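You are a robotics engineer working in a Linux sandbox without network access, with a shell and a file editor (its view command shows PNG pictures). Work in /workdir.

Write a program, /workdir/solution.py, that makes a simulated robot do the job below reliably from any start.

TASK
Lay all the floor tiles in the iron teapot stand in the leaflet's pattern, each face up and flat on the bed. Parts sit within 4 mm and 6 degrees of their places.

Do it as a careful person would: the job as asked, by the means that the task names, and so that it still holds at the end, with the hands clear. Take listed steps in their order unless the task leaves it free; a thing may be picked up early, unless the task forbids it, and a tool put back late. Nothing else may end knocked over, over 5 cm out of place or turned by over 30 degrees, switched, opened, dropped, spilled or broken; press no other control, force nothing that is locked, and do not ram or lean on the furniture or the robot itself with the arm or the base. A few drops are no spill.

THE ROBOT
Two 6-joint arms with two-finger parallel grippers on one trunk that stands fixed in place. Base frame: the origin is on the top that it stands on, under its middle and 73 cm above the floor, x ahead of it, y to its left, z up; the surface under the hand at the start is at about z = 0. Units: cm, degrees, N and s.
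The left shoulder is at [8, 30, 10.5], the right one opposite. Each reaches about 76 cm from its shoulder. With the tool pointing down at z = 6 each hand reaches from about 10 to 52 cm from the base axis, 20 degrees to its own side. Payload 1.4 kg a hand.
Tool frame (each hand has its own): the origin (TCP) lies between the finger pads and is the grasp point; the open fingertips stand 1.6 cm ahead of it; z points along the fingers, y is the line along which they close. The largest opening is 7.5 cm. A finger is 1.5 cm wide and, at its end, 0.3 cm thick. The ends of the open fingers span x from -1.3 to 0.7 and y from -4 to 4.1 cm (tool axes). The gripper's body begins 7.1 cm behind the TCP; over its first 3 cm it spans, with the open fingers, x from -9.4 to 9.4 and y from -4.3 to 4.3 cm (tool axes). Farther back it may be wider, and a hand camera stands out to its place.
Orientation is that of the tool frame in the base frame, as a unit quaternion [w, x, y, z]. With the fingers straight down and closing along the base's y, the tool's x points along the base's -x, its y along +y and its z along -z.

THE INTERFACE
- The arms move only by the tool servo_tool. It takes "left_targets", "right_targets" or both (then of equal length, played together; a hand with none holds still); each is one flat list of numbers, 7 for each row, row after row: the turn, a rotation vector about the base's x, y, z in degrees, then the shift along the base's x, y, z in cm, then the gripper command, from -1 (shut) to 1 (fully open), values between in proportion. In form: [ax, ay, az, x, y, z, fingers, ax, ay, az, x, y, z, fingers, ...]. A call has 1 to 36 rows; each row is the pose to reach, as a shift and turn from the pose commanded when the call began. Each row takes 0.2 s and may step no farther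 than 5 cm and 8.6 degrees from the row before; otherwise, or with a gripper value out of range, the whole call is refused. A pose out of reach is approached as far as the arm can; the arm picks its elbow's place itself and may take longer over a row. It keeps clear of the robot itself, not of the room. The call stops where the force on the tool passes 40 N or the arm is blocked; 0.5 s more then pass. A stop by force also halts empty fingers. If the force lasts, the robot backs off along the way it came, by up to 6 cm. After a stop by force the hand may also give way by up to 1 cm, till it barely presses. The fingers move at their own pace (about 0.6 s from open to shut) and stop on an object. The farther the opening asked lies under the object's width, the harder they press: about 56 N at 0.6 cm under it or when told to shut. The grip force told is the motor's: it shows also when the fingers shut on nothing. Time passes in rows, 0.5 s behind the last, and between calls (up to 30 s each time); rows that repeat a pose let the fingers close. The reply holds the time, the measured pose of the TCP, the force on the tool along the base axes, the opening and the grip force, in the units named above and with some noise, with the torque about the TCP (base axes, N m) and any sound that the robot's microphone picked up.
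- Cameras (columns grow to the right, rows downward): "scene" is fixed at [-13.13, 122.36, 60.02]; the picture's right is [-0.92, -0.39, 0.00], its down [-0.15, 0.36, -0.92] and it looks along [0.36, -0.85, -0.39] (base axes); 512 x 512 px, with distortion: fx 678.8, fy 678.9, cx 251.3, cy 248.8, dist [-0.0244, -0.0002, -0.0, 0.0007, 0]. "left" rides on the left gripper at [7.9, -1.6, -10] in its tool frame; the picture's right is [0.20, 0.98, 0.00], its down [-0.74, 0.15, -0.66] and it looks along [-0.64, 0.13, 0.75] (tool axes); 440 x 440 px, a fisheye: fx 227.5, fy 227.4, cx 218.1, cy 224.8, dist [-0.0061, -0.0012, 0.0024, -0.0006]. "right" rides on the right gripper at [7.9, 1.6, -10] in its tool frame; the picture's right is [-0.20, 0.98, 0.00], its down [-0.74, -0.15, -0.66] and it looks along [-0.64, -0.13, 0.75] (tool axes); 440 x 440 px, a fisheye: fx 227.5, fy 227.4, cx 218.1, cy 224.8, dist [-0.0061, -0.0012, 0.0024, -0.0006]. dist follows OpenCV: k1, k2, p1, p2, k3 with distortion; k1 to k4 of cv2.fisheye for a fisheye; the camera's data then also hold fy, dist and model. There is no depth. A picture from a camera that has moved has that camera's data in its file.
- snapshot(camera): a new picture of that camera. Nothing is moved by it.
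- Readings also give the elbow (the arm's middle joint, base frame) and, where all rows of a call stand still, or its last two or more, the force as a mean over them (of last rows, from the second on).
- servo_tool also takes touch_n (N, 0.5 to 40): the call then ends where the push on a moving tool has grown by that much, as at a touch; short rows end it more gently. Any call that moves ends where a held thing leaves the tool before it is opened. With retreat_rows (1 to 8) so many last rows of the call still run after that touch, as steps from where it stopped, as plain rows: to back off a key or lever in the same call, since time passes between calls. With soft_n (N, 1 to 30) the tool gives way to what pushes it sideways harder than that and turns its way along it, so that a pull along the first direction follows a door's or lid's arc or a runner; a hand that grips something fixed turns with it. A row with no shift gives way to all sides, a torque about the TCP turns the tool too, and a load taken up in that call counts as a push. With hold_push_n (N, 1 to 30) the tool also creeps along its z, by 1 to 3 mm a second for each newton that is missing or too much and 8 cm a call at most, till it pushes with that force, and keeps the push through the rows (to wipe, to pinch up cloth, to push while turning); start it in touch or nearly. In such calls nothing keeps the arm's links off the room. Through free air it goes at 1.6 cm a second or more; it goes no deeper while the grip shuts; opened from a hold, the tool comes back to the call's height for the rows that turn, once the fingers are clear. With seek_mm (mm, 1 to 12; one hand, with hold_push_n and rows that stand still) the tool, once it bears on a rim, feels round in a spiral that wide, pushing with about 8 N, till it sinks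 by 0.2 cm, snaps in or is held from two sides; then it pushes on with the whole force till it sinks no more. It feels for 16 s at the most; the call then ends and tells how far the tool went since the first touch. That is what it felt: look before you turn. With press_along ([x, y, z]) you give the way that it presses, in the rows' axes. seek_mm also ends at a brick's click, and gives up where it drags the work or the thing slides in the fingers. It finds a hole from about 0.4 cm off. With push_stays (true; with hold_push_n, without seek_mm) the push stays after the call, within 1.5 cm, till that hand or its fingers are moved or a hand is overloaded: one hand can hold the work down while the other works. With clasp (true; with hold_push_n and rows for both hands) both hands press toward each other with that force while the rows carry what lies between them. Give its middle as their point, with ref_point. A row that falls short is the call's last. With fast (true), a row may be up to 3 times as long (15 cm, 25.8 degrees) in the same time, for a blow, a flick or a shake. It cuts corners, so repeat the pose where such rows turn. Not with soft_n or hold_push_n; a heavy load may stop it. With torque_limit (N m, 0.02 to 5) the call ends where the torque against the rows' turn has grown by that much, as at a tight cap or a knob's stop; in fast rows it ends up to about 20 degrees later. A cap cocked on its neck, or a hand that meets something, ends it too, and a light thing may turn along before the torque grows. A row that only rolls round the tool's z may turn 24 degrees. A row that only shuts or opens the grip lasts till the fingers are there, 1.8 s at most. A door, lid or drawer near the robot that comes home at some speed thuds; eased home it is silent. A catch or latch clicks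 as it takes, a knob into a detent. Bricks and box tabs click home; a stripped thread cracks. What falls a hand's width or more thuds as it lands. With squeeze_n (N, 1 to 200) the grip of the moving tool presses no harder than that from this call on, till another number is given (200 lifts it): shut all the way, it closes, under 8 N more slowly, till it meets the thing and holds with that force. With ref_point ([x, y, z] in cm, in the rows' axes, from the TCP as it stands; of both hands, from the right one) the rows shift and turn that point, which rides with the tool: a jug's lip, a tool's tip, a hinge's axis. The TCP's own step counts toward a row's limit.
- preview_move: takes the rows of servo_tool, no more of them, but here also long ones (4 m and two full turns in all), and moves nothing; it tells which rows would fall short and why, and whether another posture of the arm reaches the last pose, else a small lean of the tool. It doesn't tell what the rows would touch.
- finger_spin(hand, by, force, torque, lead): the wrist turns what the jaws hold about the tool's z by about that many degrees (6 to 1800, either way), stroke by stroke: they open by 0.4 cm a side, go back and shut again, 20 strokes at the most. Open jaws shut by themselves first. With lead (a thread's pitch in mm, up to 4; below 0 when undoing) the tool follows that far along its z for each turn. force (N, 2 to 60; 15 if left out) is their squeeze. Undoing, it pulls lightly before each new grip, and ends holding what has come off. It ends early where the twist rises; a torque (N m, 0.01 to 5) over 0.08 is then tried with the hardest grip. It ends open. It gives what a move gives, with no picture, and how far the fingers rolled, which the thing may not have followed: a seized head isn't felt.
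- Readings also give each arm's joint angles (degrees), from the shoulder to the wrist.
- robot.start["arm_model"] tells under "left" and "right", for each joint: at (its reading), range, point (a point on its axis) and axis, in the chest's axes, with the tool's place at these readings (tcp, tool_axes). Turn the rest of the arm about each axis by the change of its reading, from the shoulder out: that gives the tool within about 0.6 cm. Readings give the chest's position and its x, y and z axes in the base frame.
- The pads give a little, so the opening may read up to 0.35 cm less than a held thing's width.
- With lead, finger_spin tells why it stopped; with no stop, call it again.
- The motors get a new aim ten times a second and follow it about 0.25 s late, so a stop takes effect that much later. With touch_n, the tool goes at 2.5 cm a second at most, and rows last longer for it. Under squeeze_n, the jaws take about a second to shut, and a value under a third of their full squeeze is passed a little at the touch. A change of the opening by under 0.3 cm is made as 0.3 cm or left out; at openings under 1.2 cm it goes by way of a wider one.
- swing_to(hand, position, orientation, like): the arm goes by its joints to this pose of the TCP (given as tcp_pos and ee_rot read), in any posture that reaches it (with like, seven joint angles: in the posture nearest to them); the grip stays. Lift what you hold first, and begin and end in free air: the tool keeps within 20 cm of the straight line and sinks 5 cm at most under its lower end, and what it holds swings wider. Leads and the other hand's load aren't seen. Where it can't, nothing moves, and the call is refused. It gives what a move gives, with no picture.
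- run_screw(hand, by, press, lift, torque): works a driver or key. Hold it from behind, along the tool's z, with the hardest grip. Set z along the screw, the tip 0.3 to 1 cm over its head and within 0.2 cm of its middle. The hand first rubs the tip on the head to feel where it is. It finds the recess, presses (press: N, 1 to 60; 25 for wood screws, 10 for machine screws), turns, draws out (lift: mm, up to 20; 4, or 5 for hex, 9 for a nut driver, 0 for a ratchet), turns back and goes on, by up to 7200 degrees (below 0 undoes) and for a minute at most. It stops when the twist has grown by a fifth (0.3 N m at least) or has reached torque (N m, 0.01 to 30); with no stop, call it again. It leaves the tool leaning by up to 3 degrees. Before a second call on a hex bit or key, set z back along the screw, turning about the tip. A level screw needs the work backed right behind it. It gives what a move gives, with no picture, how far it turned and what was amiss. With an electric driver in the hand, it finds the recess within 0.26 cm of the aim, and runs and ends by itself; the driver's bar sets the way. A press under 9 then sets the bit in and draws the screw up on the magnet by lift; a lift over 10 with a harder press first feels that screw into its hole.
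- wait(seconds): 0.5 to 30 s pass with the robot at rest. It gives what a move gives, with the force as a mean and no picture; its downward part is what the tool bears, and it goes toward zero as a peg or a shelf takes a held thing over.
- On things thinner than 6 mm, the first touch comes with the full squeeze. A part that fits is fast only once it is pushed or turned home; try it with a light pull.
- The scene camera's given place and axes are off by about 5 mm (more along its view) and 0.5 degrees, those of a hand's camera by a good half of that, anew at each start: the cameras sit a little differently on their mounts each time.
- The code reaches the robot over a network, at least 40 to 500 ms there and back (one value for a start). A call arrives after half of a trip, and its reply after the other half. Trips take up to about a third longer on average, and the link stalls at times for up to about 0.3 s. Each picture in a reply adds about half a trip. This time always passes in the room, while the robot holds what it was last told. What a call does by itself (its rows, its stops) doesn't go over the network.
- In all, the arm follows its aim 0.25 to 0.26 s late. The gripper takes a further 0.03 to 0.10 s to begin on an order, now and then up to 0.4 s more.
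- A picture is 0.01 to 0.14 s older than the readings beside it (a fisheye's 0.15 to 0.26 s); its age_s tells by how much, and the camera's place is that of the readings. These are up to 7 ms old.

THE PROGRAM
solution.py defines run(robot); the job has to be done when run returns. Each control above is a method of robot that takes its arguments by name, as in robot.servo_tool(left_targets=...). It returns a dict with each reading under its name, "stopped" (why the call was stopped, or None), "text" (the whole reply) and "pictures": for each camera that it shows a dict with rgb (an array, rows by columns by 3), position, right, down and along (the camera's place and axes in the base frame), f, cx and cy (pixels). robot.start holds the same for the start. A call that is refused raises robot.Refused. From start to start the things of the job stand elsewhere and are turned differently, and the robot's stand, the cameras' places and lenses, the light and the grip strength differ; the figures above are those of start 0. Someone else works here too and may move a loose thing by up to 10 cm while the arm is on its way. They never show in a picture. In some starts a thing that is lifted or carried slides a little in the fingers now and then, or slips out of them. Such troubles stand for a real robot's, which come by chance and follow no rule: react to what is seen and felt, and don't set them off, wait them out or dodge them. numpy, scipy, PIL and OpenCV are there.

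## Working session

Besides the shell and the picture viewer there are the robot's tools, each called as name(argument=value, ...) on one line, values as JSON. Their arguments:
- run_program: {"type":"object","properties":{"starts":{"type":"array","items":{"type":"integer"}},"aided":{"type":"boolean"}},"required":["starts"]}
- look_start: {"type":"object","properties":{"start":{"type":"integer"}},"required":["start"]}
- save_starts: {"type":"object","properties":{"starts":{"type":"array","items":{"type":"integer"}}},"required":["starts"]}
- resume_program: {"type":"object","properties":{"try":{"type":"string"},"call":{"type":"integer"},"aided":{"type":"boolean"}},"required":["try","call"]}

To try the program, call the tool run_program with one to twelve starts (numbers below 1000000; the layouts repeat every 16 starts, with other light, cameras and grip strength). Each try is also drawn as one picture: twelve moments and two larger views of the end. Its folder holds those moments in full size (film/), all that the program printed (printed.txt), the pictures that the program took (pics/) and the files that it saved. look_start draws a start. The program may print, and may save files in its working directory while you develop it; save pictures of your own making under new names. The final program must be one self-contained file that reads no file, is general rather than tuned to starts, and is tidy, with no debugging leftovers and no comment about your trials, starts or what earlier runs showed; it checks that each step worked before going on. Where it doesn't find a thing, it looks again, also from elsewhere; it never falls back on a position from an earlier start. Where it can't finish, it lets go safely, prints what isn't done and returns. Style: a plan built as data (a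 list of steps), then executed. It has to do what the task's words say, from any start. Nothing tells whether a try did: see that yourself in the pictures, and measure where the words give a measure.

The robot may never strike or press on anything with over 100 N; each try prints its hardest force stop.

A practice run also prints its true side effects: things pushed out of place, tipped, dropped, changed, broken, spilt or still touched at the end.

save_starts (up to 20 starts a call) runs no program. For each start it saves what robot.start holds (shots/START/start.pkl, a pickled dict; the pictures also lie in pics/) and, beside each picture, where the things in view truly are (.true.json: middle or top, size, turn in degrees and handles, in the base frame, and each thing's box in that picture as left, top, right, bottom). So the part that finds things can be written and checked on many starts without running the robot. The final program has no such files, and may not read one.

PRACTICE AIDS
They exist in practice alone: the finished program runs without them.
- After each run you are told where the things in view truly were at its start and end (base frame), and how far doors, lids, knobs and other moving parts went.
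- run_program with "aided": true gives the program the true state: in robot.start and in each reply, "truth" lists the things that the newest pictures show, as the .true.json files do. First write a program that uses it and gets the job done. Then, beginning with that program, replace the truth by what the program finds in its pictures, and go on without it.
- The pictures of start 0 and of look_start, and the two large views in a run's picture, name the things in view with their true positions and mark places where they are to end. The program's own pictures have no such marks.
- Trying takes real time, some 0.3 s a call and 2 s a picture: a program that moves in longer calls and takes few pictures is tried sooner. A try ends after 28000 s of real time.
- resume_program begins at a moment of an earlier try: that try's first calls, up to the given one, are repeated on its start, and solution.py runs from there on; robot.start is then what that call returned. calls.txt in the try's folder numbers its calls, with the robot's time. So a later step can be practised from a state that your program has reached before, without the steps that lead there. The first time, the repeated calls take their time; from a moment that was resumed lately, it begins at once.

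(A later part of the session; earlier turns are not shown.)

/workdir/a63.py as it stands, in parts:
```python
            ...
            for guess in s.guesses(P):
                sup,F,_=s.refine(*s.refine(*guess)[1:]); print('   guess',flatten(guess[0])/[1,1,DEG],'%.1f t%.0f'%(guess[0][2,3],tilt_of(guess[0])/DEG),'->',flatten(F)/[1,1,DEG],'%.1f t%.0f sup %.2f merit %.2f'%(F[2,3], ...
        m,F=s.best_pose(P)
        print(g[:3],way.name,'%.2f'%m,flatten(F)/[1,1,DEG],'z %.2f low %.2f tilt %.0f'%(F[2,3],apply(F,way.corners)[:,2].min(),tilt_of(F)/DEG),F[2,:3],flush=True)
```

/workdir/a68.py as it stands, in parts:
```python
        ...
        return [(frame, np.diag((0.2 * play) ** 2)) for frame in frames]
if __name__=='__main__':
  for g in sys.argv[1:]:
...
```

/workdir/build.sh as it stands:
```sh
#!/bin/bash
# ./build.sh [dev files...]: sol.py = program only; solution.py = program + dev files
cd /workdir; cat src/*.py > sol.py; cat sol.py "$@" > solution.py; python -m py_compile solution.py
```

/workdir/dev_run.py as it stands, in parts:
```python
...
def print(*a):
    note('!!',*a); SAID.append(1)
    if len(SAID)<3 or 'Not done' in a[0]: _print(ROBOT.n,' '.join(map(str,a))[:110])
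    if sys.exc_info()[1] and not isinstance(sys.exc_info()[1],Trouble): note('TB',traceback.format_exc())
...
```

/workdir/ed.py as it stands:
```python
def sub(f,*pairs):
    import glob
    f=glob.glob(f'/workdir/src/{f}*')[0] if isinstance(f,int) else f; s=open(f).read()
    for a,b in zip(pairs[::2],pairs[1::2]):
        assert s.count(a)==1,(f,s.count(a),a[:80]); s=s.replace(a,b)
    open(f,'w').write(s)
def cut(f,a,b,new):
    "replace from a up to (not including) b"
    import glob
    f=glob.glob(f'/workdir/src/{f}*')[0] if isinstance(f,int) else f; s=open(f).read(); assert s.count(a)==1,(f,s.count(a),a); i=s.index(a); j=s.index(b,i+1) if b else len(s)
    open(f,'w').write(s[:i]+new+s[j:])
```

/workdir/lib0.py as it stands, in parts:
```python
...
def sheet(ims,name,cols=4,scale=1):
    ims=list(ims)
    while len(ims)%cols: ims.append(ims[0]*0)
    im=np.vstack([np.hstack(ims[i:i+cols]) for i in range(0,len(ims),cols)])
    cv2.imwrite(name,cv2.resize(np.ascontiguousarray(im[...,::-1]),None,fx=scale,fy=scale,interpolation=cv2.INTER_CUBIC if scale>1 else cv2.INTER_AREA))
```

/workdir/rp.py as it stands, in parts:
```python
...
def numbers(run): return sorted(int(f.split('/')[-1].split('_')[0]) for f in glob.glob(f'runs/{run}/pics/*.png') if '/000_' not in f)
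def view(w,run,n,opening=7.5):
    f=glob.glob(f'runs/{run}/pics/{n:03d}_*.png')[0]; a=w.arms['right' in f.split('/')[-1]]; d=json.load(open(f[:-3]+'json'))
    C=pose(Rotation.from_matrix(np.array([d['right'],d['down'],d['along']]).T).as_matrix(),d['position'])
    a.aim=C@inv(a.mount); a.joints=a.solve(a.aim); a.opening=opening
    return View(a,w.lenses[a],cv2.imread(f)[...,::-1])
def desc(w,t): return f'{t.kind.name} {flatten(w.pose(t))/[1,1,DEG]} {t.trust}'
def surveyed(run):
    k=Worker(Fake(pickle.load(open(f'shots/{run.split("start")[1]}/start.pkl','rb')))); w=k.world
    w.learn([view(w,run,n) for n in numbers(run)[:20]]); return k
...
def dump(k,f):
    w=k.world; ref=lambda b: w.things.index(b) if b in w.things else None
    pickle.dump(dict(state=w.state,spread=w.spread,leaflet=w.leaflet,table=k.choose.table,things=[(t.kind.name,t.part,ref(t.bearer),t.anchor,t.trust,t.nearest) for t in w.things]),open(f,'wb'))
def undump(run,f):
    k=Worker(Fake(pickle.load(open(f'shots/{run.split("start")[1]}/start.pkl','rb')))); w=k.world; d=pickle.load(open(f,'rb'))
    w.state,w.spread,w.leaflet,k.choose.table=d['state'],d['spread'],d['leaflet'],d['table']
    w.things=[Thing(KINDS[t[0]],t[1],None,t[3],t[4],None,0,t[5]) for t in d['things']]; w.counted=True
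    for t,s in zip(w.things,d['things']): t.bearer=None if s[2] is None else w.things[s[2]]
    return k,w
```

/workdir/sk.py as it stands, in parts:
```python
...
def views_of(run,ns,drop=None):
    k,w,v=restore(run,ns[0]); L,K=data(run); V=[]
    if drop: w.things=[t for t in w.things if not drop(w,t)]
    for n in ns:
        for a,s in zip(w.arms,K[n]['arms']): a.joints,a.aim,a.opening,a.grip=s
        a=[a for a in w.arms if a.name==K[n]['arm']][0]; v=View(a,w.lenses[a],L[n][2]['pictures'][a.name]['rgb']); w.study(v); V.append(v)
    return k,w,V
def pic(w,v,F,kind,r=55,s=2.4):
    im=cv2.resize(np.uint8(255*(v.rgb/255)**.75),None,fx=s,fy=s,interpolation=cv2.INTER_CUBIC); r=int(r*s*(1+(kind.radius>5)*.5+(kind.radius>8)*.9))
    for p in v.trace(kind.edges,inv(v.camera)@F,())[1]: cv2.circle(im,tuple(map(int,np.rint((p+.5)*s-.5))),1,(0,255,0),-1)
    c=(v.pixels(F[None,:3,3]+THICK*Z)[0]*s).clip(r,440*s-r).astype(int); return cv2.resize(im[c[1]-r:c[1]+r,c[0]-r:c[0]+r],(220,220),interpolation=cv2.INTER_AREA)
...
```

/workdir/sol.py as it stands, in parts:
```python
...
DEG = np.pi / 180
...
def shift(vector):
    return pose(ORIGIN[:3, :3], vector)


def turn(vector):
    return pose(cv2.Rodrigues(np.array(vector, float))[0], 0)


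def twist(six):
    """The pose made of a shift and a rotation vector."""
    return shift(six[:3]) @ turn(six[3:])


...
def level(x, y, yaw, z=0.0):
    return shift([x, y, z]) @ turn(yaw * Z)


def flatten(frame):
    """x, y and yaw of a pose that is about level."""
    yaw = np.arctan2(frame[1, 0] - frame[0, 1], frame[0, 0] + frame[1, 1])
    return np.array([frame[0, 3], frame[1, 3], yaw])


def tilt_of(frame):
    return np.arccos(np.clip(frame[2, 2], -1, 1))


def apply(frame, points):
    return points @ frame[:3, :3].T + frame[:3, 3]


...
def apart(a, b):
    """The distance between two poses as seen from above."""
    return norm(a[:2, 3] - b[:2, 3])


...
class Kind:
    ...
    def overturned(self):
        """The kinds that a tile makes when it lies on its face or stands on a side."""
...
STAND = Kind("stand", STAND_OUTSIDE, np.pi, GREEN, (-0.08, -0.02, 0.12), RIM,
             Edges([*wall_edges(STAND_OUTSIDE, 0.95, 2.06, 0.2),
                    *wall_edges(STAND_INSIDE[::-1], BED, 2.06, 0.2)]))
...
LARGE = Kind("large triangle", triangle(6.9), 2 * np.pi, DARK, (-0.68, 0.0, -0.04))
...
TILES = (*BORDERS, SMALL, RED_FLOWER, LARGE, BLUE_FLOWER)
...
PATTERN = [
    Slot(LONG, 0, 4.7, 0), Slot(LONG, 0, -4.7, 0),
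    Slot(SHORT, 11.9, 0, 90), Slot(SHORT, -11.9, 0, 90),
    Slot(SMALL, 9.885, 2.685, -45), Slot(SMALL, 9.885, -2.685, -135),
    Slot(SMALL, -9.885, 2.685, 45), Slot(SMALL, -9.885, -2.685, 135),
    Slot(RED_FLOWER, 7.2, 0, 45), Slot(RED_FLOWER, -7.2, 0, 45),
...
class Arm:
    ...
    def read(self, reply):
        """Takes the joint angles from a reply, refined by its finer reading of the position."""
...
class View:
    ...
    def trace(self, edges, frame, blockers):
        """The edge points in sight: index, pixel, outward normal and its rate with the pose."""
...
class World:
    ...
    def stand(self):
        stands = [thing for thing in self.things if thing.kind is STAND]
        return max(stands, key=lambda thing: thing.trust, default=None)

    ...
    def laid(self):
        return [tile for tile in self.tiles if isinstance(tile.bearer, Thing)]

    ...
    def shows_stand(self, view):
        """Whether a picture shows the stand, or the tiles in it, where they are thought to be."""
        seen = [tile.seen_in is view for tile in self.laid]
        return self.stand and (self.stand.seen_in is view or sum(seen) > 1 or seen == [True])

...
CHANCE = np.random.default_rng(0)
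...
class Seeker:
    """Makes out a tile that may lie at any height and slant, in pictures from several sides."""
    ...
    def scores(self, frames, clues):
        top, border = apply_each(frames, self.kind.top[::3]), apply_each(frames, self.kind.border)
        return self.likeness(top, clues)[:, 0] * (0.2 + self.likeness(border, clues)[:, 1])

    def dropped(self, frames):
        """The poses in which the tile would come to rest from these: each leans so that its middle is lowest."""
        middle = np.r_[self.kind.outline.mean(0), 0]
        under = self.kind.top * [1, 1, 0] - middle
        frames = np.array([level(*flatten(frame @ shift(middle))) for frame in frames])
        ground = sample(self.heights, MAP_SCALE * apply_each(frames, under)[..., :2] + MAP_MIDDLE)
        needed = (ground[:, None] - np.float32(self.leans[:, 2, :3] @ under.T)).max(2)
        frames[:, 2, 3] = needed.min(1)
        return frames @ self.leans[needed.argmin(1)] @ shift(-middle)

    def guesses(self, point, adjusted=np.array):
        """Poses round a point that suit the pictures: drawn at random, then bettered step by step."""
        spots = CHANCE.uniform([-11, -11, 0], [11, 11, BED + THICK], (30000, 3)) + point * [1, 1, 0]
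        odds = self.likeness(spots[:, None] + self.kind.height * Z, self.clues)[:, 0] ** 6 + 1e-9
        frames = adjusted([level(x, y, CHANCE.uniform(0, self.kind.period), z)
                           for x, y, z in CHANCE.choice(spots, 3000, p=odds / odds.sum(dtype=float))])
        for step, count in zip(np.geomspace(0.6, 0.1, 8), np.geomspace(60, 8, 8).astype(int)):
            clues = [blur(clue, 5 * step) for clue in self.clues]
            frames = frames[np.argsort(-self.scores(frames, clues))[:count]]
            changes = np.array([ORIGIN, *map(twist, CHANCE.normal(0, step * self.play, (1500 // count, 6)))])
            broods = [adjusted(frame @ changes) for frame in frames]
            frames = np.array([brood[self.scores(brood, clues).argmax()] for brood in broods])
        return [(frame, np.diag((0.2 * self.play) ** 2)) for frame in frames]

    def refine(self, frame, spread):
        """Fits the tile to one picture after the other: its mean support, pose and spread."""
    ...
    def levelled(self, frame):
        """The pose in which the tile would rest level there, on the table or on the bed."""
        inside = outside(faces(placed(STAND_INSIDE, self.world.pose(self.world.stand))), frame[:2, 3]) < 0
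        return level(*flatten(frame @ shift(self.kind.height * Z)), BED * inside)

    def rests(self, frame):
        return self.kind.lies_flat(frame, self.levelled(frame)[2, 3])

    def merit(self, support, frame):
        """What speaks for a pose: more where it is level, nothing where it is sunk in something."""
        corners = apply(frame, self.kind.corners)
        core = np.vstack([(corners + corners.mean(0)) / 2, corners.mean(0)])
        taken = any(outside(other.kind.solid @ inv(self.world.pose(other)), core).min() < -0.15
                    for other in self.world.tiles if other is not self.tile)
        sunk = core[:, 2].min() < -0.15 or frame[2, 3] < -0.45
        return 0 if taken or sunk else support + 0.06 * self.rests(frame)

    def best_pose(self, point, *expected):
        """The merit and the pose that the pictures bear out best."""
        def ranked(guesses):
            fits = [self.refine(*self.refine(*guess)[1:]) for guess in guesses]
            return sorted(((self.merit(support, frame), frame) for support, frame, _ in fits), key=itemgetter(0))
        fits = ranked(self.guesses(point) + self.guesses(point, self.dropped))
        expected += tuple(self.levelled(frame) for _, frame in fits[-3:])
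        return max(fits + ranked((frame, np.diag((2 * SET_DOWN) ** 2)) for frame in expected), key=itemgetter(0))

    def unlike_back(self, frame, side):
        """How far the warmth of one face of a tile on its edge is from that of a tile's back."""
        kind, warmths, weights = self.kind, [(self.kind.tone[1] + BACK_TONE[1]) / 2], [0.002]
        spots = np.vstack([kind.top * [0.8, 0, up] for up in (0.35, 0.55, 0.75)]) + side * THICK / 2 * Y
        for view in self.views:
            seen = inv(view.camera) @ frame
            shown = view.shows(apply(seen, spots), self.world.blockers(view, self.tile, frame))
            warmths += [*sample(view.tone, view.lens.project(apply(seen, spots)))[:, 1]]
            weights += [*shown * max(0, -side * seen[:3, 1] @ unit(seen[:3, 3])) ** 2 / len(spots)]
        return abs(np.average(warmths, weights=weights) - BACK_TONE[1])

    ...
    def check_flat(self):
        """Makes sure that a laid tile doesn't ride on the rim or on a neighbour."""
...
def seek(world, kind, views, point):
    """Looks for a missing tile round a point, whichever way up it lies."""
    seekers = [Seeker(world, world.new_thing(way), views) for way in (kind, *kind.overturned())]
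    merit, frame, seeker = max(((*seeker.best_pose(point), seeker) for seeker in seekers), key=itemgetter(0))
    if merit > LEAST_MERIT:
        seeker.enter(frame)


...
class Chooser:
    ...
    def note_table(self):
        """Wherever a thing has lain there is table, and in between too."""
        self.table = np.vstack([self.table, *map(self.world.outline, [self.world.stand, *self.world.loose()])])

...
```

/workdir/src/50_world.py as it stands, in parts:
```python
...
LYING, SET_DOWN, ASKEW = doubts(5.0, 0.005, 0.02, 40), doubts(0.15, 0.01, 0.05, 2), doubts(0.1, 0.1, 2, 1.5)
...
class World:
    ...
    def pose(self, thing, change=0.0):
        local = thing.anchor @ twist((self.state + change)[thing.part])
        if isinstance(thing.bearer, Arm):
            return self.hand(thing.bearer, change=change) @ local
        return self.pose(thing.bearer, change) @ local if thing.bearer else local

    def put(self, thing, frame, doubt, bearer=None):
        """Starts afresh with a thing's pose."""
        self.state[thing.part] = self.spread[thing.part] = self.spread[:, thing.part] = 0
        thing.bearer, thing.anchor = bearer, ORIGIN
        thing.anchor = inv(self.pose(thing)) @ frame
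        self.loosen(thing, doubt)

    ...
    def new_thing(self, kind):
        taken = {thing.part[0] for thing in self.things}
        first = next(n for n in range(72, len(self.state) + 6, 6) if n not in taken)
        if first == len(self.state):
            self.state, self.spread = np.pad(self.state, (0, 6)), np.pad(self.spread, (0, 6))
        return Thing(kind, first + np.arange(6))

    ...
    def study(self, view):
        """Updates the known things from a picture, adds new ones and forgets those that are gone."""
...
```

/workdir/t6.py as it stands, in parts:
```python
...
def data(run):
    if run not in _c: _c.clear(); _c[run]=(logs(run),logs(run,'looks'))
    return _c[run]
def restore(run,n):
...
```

View /workdir/v/a.png

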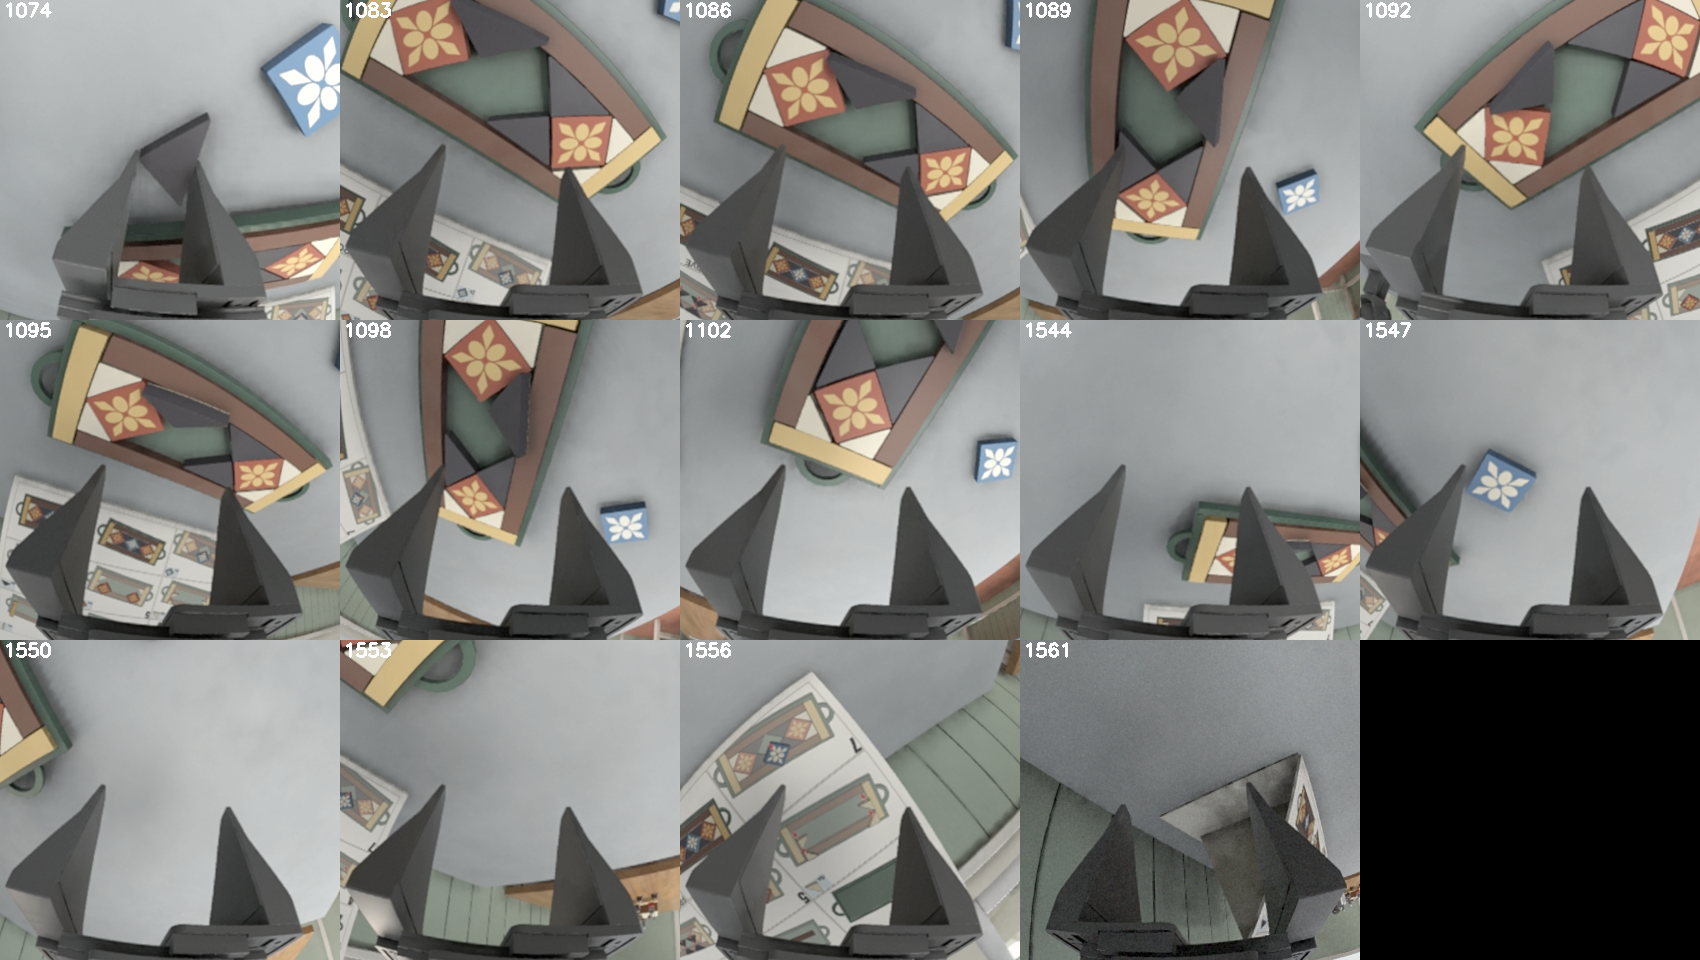

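```bash
cd /workdir && cat > a71.py <<'E'
from rp import *
run='049_start338'
if not os.path.exists('w338.pkl'):
    k=surveyed(run); w=k.world
    for n in numbers(run)[20:24]: w.study(view(w,run,n))
    w.counted=True; k.choose.note_table(); S=w.stand; w.things=[S]; print(desc(w,S))
    if w.pose(S)[0,0]<0: print('flipped')
    for s in PATTERN[:12]:
        t=w.new_thing(s.kind); w.put(t,w.pose(S)@s.aim,SET_DOWN,S); t.trust=9; w.things.append(t)
    for n in (1083,1086,1089,1092,1102,1105,1108): v=view(w,run,n); w.study(v); print(sum(t.seen_in is v for t in w.things))
    dump(k,'w338.pkl')
def setup(g):
    k,w=undump(run,'w338.pkl'); V=[view(w,run,int(n)) for n in g.split(',')]
    for v in V: w.study(v)
    print([sum(t.seen_in is v for t in w.things)],len(w.things)); return k,w,V
if __name__=='__main__':
  for g in sys.argv[1:]:
    k,w,V=setup(g); P=np.array([38,16,2.])
    for way in (LARGE,*list(LARGE.overturned())[1:]):
        s=Seeker(w,w.new_thing(way),V)
        if way is LARGE:
          for name,G in [('free',s.guesses(P)),('drop',s.guesses(P,s.dropped))]:
            for guess in G[::2]:
                sup,F,_=s.refine(*s.refine(*guess)[1:]); print('   ',name,flatten(guess[0])/[1,1,DEG],'%.1f t%.0f sc %.3f'%(guess[0][2,3],tilt_of(guess[0])/DEG,s.scores(guess[0][None],s.clues)[0]),'->',flatten(F)/[1,1,DEG],'%.1f t%.0f sup %.2f merit %.2f'%(F[2,3],tilt_of(F)/DEG,sup,s.merit(sup,F)))
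        m,F=s.best_pose(P)
        print(g[:4],way.name,'%.2f'%m,flatten(F)/[1,1,DEG],'z %.2f low %.2f tilt %.0f'%(F[2,3],apply(F,way.corners)[:,2].min(),tilt_of(F)/DEG),F[2,:3],flush=True)
E
time python3 a71.py 1086,1089,1092,1095,1098 1117,1120,1123,1126,1129
```

```text
stand [40.96 16.84 45.77] 20
13
13
14
11
10
13
10
[14] 14
    free [  36.37   15.35 -124.53] 1.7 t3 sc 0.588 -> [  36.33   15.41 -124.06] 1.6 t6 sup 0.52 merit 0.52
    free [  36.5    15.4  -123.86] 1.8 t4 sc 0.589 -> [  36.41   15.43 -124.12] 1.7 t5 sup 0.53 merit 0.53
    free [  36.42   15.36 -124.2 ] 1.7 t3 sc 0.590 -> [  36.34   15.42 -124.09] 1.6 t6 sup 0.53 merit 0.53
    free [  36.34   15.34 -125.26] 1.7 t2 sc 0.584 -> [  36.55   15.67 -124.2 ] 1.7 t3 sup 0.52 merit 0.52
    drop [  36.34   15.21 -129.7 ] 1.4 t0 sc 0.557 -> [  36.34   15.4  -124.71] 1.6 t5 sup 0.53 merit 0.53
    drop [  36.34   15.23 -130.12] 1.4 t0 sc 0.558 -> [  36.35   15.42 -124.67] 1.6 t5 sup 0.53 merit 0.53
    drop [  36.36   15.24 -129.76] 1.4 t0 sc 0.558 -> [  36.33   15.44 -126.  ] 1.5 t5 sup 0.50 merit 0.56
    drop [  36.36   15.22 -129.95] 1.4 t0 sc 0.555 -> [  36.4    15.42 -126.43] 1.6 t3 sup 0.47 merit 0.53
1086 large triangle 0.55 [  36.37   15.36 -127.32] z 1.54 low 1.46 tilt 3 [ 0.02 -0.05  1.  ]
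1086 large triangle on its edge 0.55 [35.9  16.67 55.5 ] z 3.06 low 2.67 tilt 9 [ 0.09 -0.13  0.99]
1086 large triangle on its edge 0.56 [  35.08   15.61 -124.84] z 0.87 low -0.32 tilt 29 [ 0.48 -0.02  0.88]
[14] 14
    free [  36.08   15.31 -126.04] 1.6 t9 sc 0.604 -> [  36.38   15.73 -123.77] 1.7 t10 sup 0.54 merit 0.54
    free [  36.15   15.26 -126.69] 1.8 t4 sc 0.601 -> [  36.37   15.43 -124.15] 1.6 t4 sup 0.51 merit 0.51
    free [  36.19   15.26 -125.15] 1.7 t4 sc 0.598 -> [  36.48   15.65 -124.6 ] 1.7 t4 sup 0.49 merit 0.49
    free [  36.52   15.42 -123.2 ] 1.9 t8 sc 0.600 -> [  36.74   15.73 -123.54] 1.9 t7 sup 0.58 merit 0.58
    drop [  36.33   15.25 -130.1 ] 1.4 t0 sc 0.574 -> [  36.41   15.39 -124.83] 1.6 t3 sup 0.50 merit 0.50
    drop [  36.3    15.21 -130.67] 1.4 t0 sc 0.572 -> [  36.4    15.35 -124.97] 1.7 t1 sup 0.52 merit 0.58
    drop [  36.61   15.68 -132.03] 1.8 t23 sc 0.563 -> [  36.86   15.56 -131.34] 1.7 t17 sup 0.59 merit 0.59
    drop [  36.7    15.79 -132.52] 1.8 t23 sc 0.560 -> [  36.86   16.19 -126.16] 1.8 t20 sup 0.62 merit 0.62
1117 large triangle 0.61 [  36.81   15.56 -131.36] z 1.78 low 1.08 tilt 16 [-0.26 -0.11  0.96]
1117 large triangle on its edge 0.50 [  35.73   16.58 -125.92] z 3.03 low 2.40 tilt 11 [-0.17 -0.07  0.98]
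1117 large triangle on its edge 0.55 [  35.6    14.96 -136.7 ] z 1.51 low 0.25 tilt 36 [0.41 0.42 0.81]
real	3m18.216s
user	3m14.863s
sys	0m2.355s
```

```bash
cd /workdir && cat > a72.py <<'E'
from a71 import *
import time
g=sys.argv[1]; k,w,V=setup(g); P=np.array([38,16,2.]); s=Seeker(w,w.new_thing(LARGE),V); R=[]; t=time.time()
for i in range(60):
    F=level(36.6+CHANCE.normal(0,.3),15.9+CHANCE.normal(0,.3),(-128+CHANCE.normal(0,5))*DEG,2.0+CHANCE.normal(0,.2))@turn([-CHANCE.uniform(15,50)*DEG,CHANCE.normal(0,8)*DEG,0])
    sup,G,_=s.refine(*s.refine(F,np.diag((0.2*s.play)**2))[1:]); R.append((sup,G))
print(time.time()-t)
for sup,F in sorted(R,key=itemgetter(0))[::-1][:6]:
    D=s.dropped([F])[0]
    print('sup %.2f merit %.2f'%(sup,s.merit(sup,F)),flatten(F)/[1,1,DEG],'z %.2f t%.0f low %.2f sc %.3f'%(F[2,3],tilt_of(F)/DEG,apply(F,LARGE.corners)[:,2].min(),s.scores(F[None],s.clues)[0]),F[2,:3],'| drop',D[2],s.scores(D[None],s.clues))
print(np.sort([r[0] for r in R])[::-3])
F=max(R,key=itemgetter(0))[1]
from sk import pic,sheet
sheet([pic(w,v,F,LARGE) for v in V],'v/a.png',5,1)
E
time (python3 a72.py 1117,1120,1123,1126,1129 > o2.txt & python3 a72.py 1086,1089,1092,1095,1098; wait; cat o2.txt)
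```

```text
[14] 14
14.865215539932251
sup 0.95 merit 0.95 [  36.66   16.07 -122.68] z 2.03 t24 low 1.35 sc 0.562 [-0.1  -0.39  0.91] | drop [-0.12 -0.58  0.81  1.91] [0.47]
sup 0.95 merit 0.95 [  36.65   16.06 -123.21] z 2.05 t24 low 1.37 sc 0.563 [-0.07 -0.39  0.92] | drop [-0.12 -0.58  0.81  1.91] [0.47]
sup 0.94 merit 0.94 [  36.66   16.05 -123.36] z 2.04 t23 low 1.36 sc 0.563 [-0.07 -0.39  0.92] | drop [-0.12 -0.58  0.81  1.91] [0.47]
sup 0.94 merit 0.94 [  36.66   16.07 -122.81] z 2.03 t24 low 1.35 sc 0.562 [-0.1  -0.39  0.91] | drop [-0.12 -0.58  0.81  1.91] [0.47]
sup 0.94 merit 0.94 [  36.66   16.06 -122.9 ] z 2.03 t24 low 1.35 sc 0.561 [-0.1  -0.4   0.91] | drop [-0.12 -0.58  0.81  1.91] [0.47]
sup 0.94 merit 0.94 [  36.66   16.07 -122.81] z 2.03 t24 low 1.35 sc 0.561 [-0.1  -0.4   0.91] | drop [-0.12 -0.58  0.81  1.91] [0.47]
[0.95 0.94 0.94 0.94 0.94 0.94 0.94 0.93 0.93 0.93 0.93 0.75 0.64 0.57 0.54 0.51 0.49 0.47 0.46 0.39]
[14] 14
13.867651462554932
sup 0.99 merit 0.99 [  36.67   16.04 -123.07] z 2.02 t23 low 1.34 sc 0.583 [-0.08 -0.39  0.92] | drop [-0.06 -0.58  0.81  1.89] [0.5]
sup 0.98 merit 0.98 [  36.67   16.05 -123.04] z 2.01 t24 low 1.34 sc 0.583 [-0.08 -0.39  0.92] | drop [-0.06 -0.58  0.81  1.89] [0.5]
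sup 0.98 merit 0.98 [  36.66   16.05 -123.06] z 2.02 t24 low 1.34 sc 0.583 [-0.08 -0.39  0.92] | drop [-0.06 -0.58  0.81  1.89] [0.5]
sup 0.98 merit 0.98 [  36.67   16.05 -123.02] z 2.01 t24 low 1.34 sc 0.583 [-0.08 -0.39  0.92] | drop [-0.06 -0.58  0.81  1.89] [0.5]
sup 0.98 merit 0.98 [  36.66   16.04 -123.07] z 2.02 t24 low 1.34 sc 0.584 [-0.08 -0.39  0.92] | drop [-0.06 -0.58  0.81  1.89] [0.5]
sup 0.98 merit 0.98 [  36.66   16.04 -123.07] z 2.02 t24 low 1.34 sc 0.583 [-0.08 -0.39  0.92] | drop [-0.06 -0.58  0.81  1.89] [0.5]
[0.99 0.98 0.98 0.98 0.98 0.98 0.97 0.97 0.97 0.96 0.89 0.77 0.66 0.56 0.55 0.53 0.52 0.5  0.47 0.45]
real	0m20.202s
user	0m37.839s
sys	0m0.353s
```

View /workdir/v/a.png

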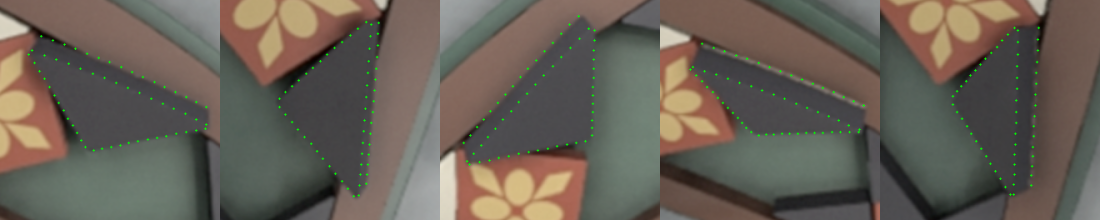

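```bash
cd /workdir && python3 - <<'E'
from ed import *
cut(55,'    def best_pose(self','    def unlike_back(','''    def tried(self, frame, doubt):
        """The merit and the pose that a guess leads to."""
        support, frame, _ = self.refine(*self.refine(frame, np.diag(doubt ** 2))[1:])
        return self.merit(support, frame), frame

    def best_pose(self, point, *expected):
        """The merit and the pose that the pictures bear out best."""
        guesses = *self.guesses(point), *self.guesses(point, self.dropped)
        fits = sorted((self.tried(frame, 0.2 * self.play) for frame in guesses), key=itemgetter(0))
        expected += tuple(self.levelled(frame) for _, frame in fits[-3:])
        return max(fits + [self.tried(frame, 2 * SET_DOWN) for frame in expected], key=itemgetter(0))

    def bettered(self, merit, frame):
        """Tries other slants round a pose that the pictures bear out only in part."""
        for change in CHANCE.normal(0, self.play * [0.35, 0.35, 0.35, 0.9, 0.9, 0.3], (60, 6)):
            if 0.4 < merit < 0.9:
                fit = self.tried(frame @ twist(change), 0.2 * self.play)
                merit, frame = max((merit, frame), fit, key=itemgetter(0))
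        return merit, frame

''')
sub(55,"        return [(frame, np.diag((0.2 * self.play) ** 2)) for frame in frames]\n","        return frames\n",
'''    merit, frame, seeker = max(((*seeker.best_pose(point), seeker) for seeker in seekers), key=itemgetter(0))
''','''    finds = [(*seeker.bettered(*seeker.best_pose(point)), seeker) for seeker in seekers]
    merit, frame, seeker = max(finds, key=itemgetter(0))
''')
E
./build.sh
cat > a73.py <<'E'
from a71 import *
import time
for g in sys.argv[1:]:
    k,w,V=setup(g); P=np.array([38,16,2.])
    for way in (LARGE,*LARGE.overturned()):
        t=time.time(); s=Seeker(w,w.new_thing(way),V); b=s.best_pose(P); t1=time.time()-t
        R=[s.bettered(*b) for _ in range(6 if way is LARGE else 1)]
        print(g[:4],way.name,'%.2f'%b[0],[f'{m:.2f} t{tilt_of(F)/DEG:.0f}' for m,F in R],'%.0f %.0fs'%(t1,time.time()-t),flush=True)
E
cat > sk5.py <<'E'
from sk import *
for run in sys.argv[1:]:
    T=open(f'runs/{run}/trace.txt').read().split('\n'); c=0
    for i,l in enumerate(T):
        if ' search_near [' in l and 'best_pose' in T[i+1]:
            c+=1
            if c>1+('239' in run): break
            n,m=int(l.split()[0]),int(T[i+1].split()[0]); p=np.array(l.split('[')[1][:-1].split(),float); kind=[k for k in TILES if T[i+1].split('best_pose ')[1].startswith(k.name)][0]
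            k,w,V=views_of(run,[j for j in data(run)[1] if n<j<=m]); w.things=[t for t in w.things if t.kind.proper is not kind or t.bearer or t.trust>4 or apart(w.pose(t),shift(p))>9]
            S=[Seeker(w,w.new_thing(way),V) for way in (kind,*kind.overturned())]
            A=[s.best_pose(p) for s in S]; out=[s.bettered(*a) for s,a in zip(S,A)]
            b=int(np.argmax([o[0] for o in out])); F=out[b][1]
            print(run[1:3],run[9:],m,kind.name[:5],' '.join('%.2f/%.2f'%(a[0],o[0]) for a,o in zip(A,out)),'>',b,*F[:3,3].round(1),'t%.0f'%(tilt_of(F)/DEG),flush=True)
E
time (timeout 500 python3 a73.py 1086,1089,1092,1095,1098 1117,1120,1123,1126,1129 1102,1105,1108,1111,1114 > o1.txt 2>&1 & timeout 500 python3 sk5.py 040_start{233,232,226} 034_start121 041_start{235,239} > o2.txt 2>&1; wait); cat o1.txt o2.txt
```

```text
[14] 14
1086 large triangle 0.57 ['0.94 t24', '0.94 t24', '0.94 t24', '0.94 t24', '0.93 t24', '0.94 t24'] 7 20s
1086 large triangle on its face 0.14 ['0.14 t0'] 7 7s
1086 large triangle on its edge 0.54 ['0.57 t9'] 8 22s
1086 large triangle on its edge 0.57 ['0.63 t48'] 7 20s
[14] 14
1117 large triangle 0.61 ['0.95 t24', '0.98 t23', '0.91 t24', '0.96 t24', '0.98 t24', '0.98 t23'] 7 13s
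1117 large triangle on its face 0.11 ['0.11 t0'] 6 6s
1117 large triangle on its edge 0.56 ['0.60 t12'] 8 22s
1117 large triangle on its edge 0.56 ['0.92 t73'] 7 17s
[13] 14
1102 large triangle 0.68 ['0.94 t23', '0.94 t23', '0.95 t24', '0.94 t24', '0.91 t24', '0.95 t24'] 7 16s
1102 large triangle on its face 0.18 ['0.18 t0'] 4 4s
1102 large triangle on its edge 0.52 ['0.61 t6'] 7 21s
1102 large triangle on its edge 0.46 ['0.56 t23'] 7 22s
40 233 792 red f 0.51/0.60 0.06/0.06 0.51/0.71 > 2 29.3 -14.6 2.5 t10
40 232 219 long  0.82/0.83 0.07/0.07 0.42/0.63 > 0 14.4 -45.4 0.0 t1
40 226 1278 large 0.98/0.98 0.10/0.10 0.52/0.52 0.43/0.44 > 0 36.7 15.4 1.5 t1
34 121 724 blue  0.40/0.40 0.08/0.08 0.55/0.56 > 2 8.4 -13.1 0.5 t4
41 235 601 large 0.38/0.38 1.04/1.04 0.51/0.53 0.46/0.56 > 1 32.2 -36.7 -0.0 t3
41 239 177 long  0.77/0.83 0.06/0.06 1.06/1.06 > 2 37.7 5.8 1.4 t0
41 239 379 short 0.00/0.00 1.06/1.06 0.48/0.59 > 1 31.4 -14.0 0.0 t2
real	5m42.321s
user	8m47.933s
sys	0m7.578s
```

```bash
cd /workdir && python3 - <<'E'
from ed import *
sub(55,'''        return 0 if taken or sunk else support + 0.06 * self.rests(frame)
''','''        other_way_up = tilt_of(frame) > 55 * DEG
        return 0 if taken or sunk or other_way_up else support + 0.06 * self.rests(frame)
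''')
E
./build.sh && python3 tidy.py
cat > a74.py <<'E'
from t6 import *
for run,n in [('040_start226',455),('040_start226',563),('040_start237',329)]:
    k,w,v=restore(run,n); w.study(v); print(len(w.laid),w.stand.seen_in is v,bool(w.shows_stand(v)),sum(t.kind is STAND for t in w.things))
import a71
k,w,V=a71.setup('1117,1120,1123,1126,1129'); import sol; sol.seek(w,LARGE,V,np.array([38,16,2.])); T=w.things[-1]; print(a71.desc(w,T),tilt_of(w.pose(T))/DEG)
Seeker(w,w.laid[10],V[:3]).check_flat(); Seeker(w,w.laid[9],V[:3]).check_flat(); print('flat ok')
E
python3 a74.py; rm -rf src_050; cp -r src src_050; cmp sol.py solution.py; diff <(cat src_049/*.py) solution.py
```

```text
never read ['_', '__init__', '__post_init__', '__str__', 'run']
undefined []
long [] 115
blank3 [] trail 0
1 True True 1
3 False True 1
1 True True 1
[14] 14
large triangle [  36.68   16.08 -122.35] 3 24.047884026550506
flat ok
936a937
>         lined = thing.kind is STAND and len(self.laid) > 2  # the borders' edges could be taken for the rim's
942c943
<                 margin = 0.2 if other.bearer is view.arm or thing.kind is STAND else -0.02
---
>                 margin = 0.2 if other.bearer is view.arm or lined else -0.02
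959c960
<             if kind is STAND and self.laid:  # the tiles' edges could be taken for the rim's
---
>             if kind is STAND and self.laid:
1115c1116,1118
<         return self.stand and (self.stand.seen_in is view or sum(tile.seen_in is view for tile in self.laid) > 1)
---
>         """Whether a picture shows the stand, or the tiles in it, where they are thought to be."""
>         seen = [tile.seen_in is view for tile in self.laid]
>         return self.stand and (self.stand.seen_in is view or sum(seen) > 1 or seen == [True])
1280c1283
<         return [(frame, np.diag((0.2 * self.play) ** 2)) for frame in frames]
---
>         return frames
1315c1318,1324
<         return 0 if taken or sunk else support + 0.06 * self.rests(frame)
---
>         other_way_up = tilt_of(frame) > 55 * DEG
>         return 0 if taken or sunk or other_way_up else support + 0.06 * self.rests(frame)
> 
>     def tried(self, frame, doubt):
>         """The merit and the pose that a guess leads to."""
>         support, frame, _ = self.refine(*self.refine(frame, np.diag(doubt ** 2))[1:])
>         return self.merit(support, frame), frame
1319,1322c1328,1329
<         def ranked(guesses):
<             fits = [self.refine(*self.refine(*guess)[1:]) for guess in guesses]
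<             return sorted(((self.merit(support, frame), frame) for support, frame, _ in fits), key=itemgetter(0))
<         fits = ranked(self.guesses(point) + self.guesses(point, self.dropped))
---
>         guesses = *self.guesses(point), *self.guesses(point, self.dropped)
>         fits = sorted((self.tried(frame, 0.2 * self.play) for frame in guesses), key=itemgetter(0))
1324c1331,1339
<         return max(fits + ranked((frame, np.diag((2 * SET_DOWN) ** 2)) for frame in expected), key=itemgetter(0))
---
>         return max(fits + [self.tried(frame, 2 * SET_DOWN) for frame in expected], key=itemgetter(0))
> 
>     def bettered(self, merit, frame):
>         """Tries other slants round a pose that the pictures bear out only in part."""
>         for change in CHANCE.normal(0, self.play * [0.35, 0.35, 0.35, 0.9, 0.9, 0.3], (60, 6)):
>             if 0.4 < merit < 0.9:
>                 fit = self.tried(frame @ twist(change), 0.2 * self.play)
>                 merit, frame = max((merit, frame), fit, key=itemgetter(0))
>         return merit, frame
1362c1377,1378
<     merit, frame, seeker = max(((*seeker.best_pose(point), seeker) for seeker in seekers), key=itemgetter(0))
---
>     finds = [(*seeker.bettered(*seeker.best_pose(point)), seeker) for seeker in seekers]
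>     merit, frame, seeker = max(finds, key=itemgetter(0))
```

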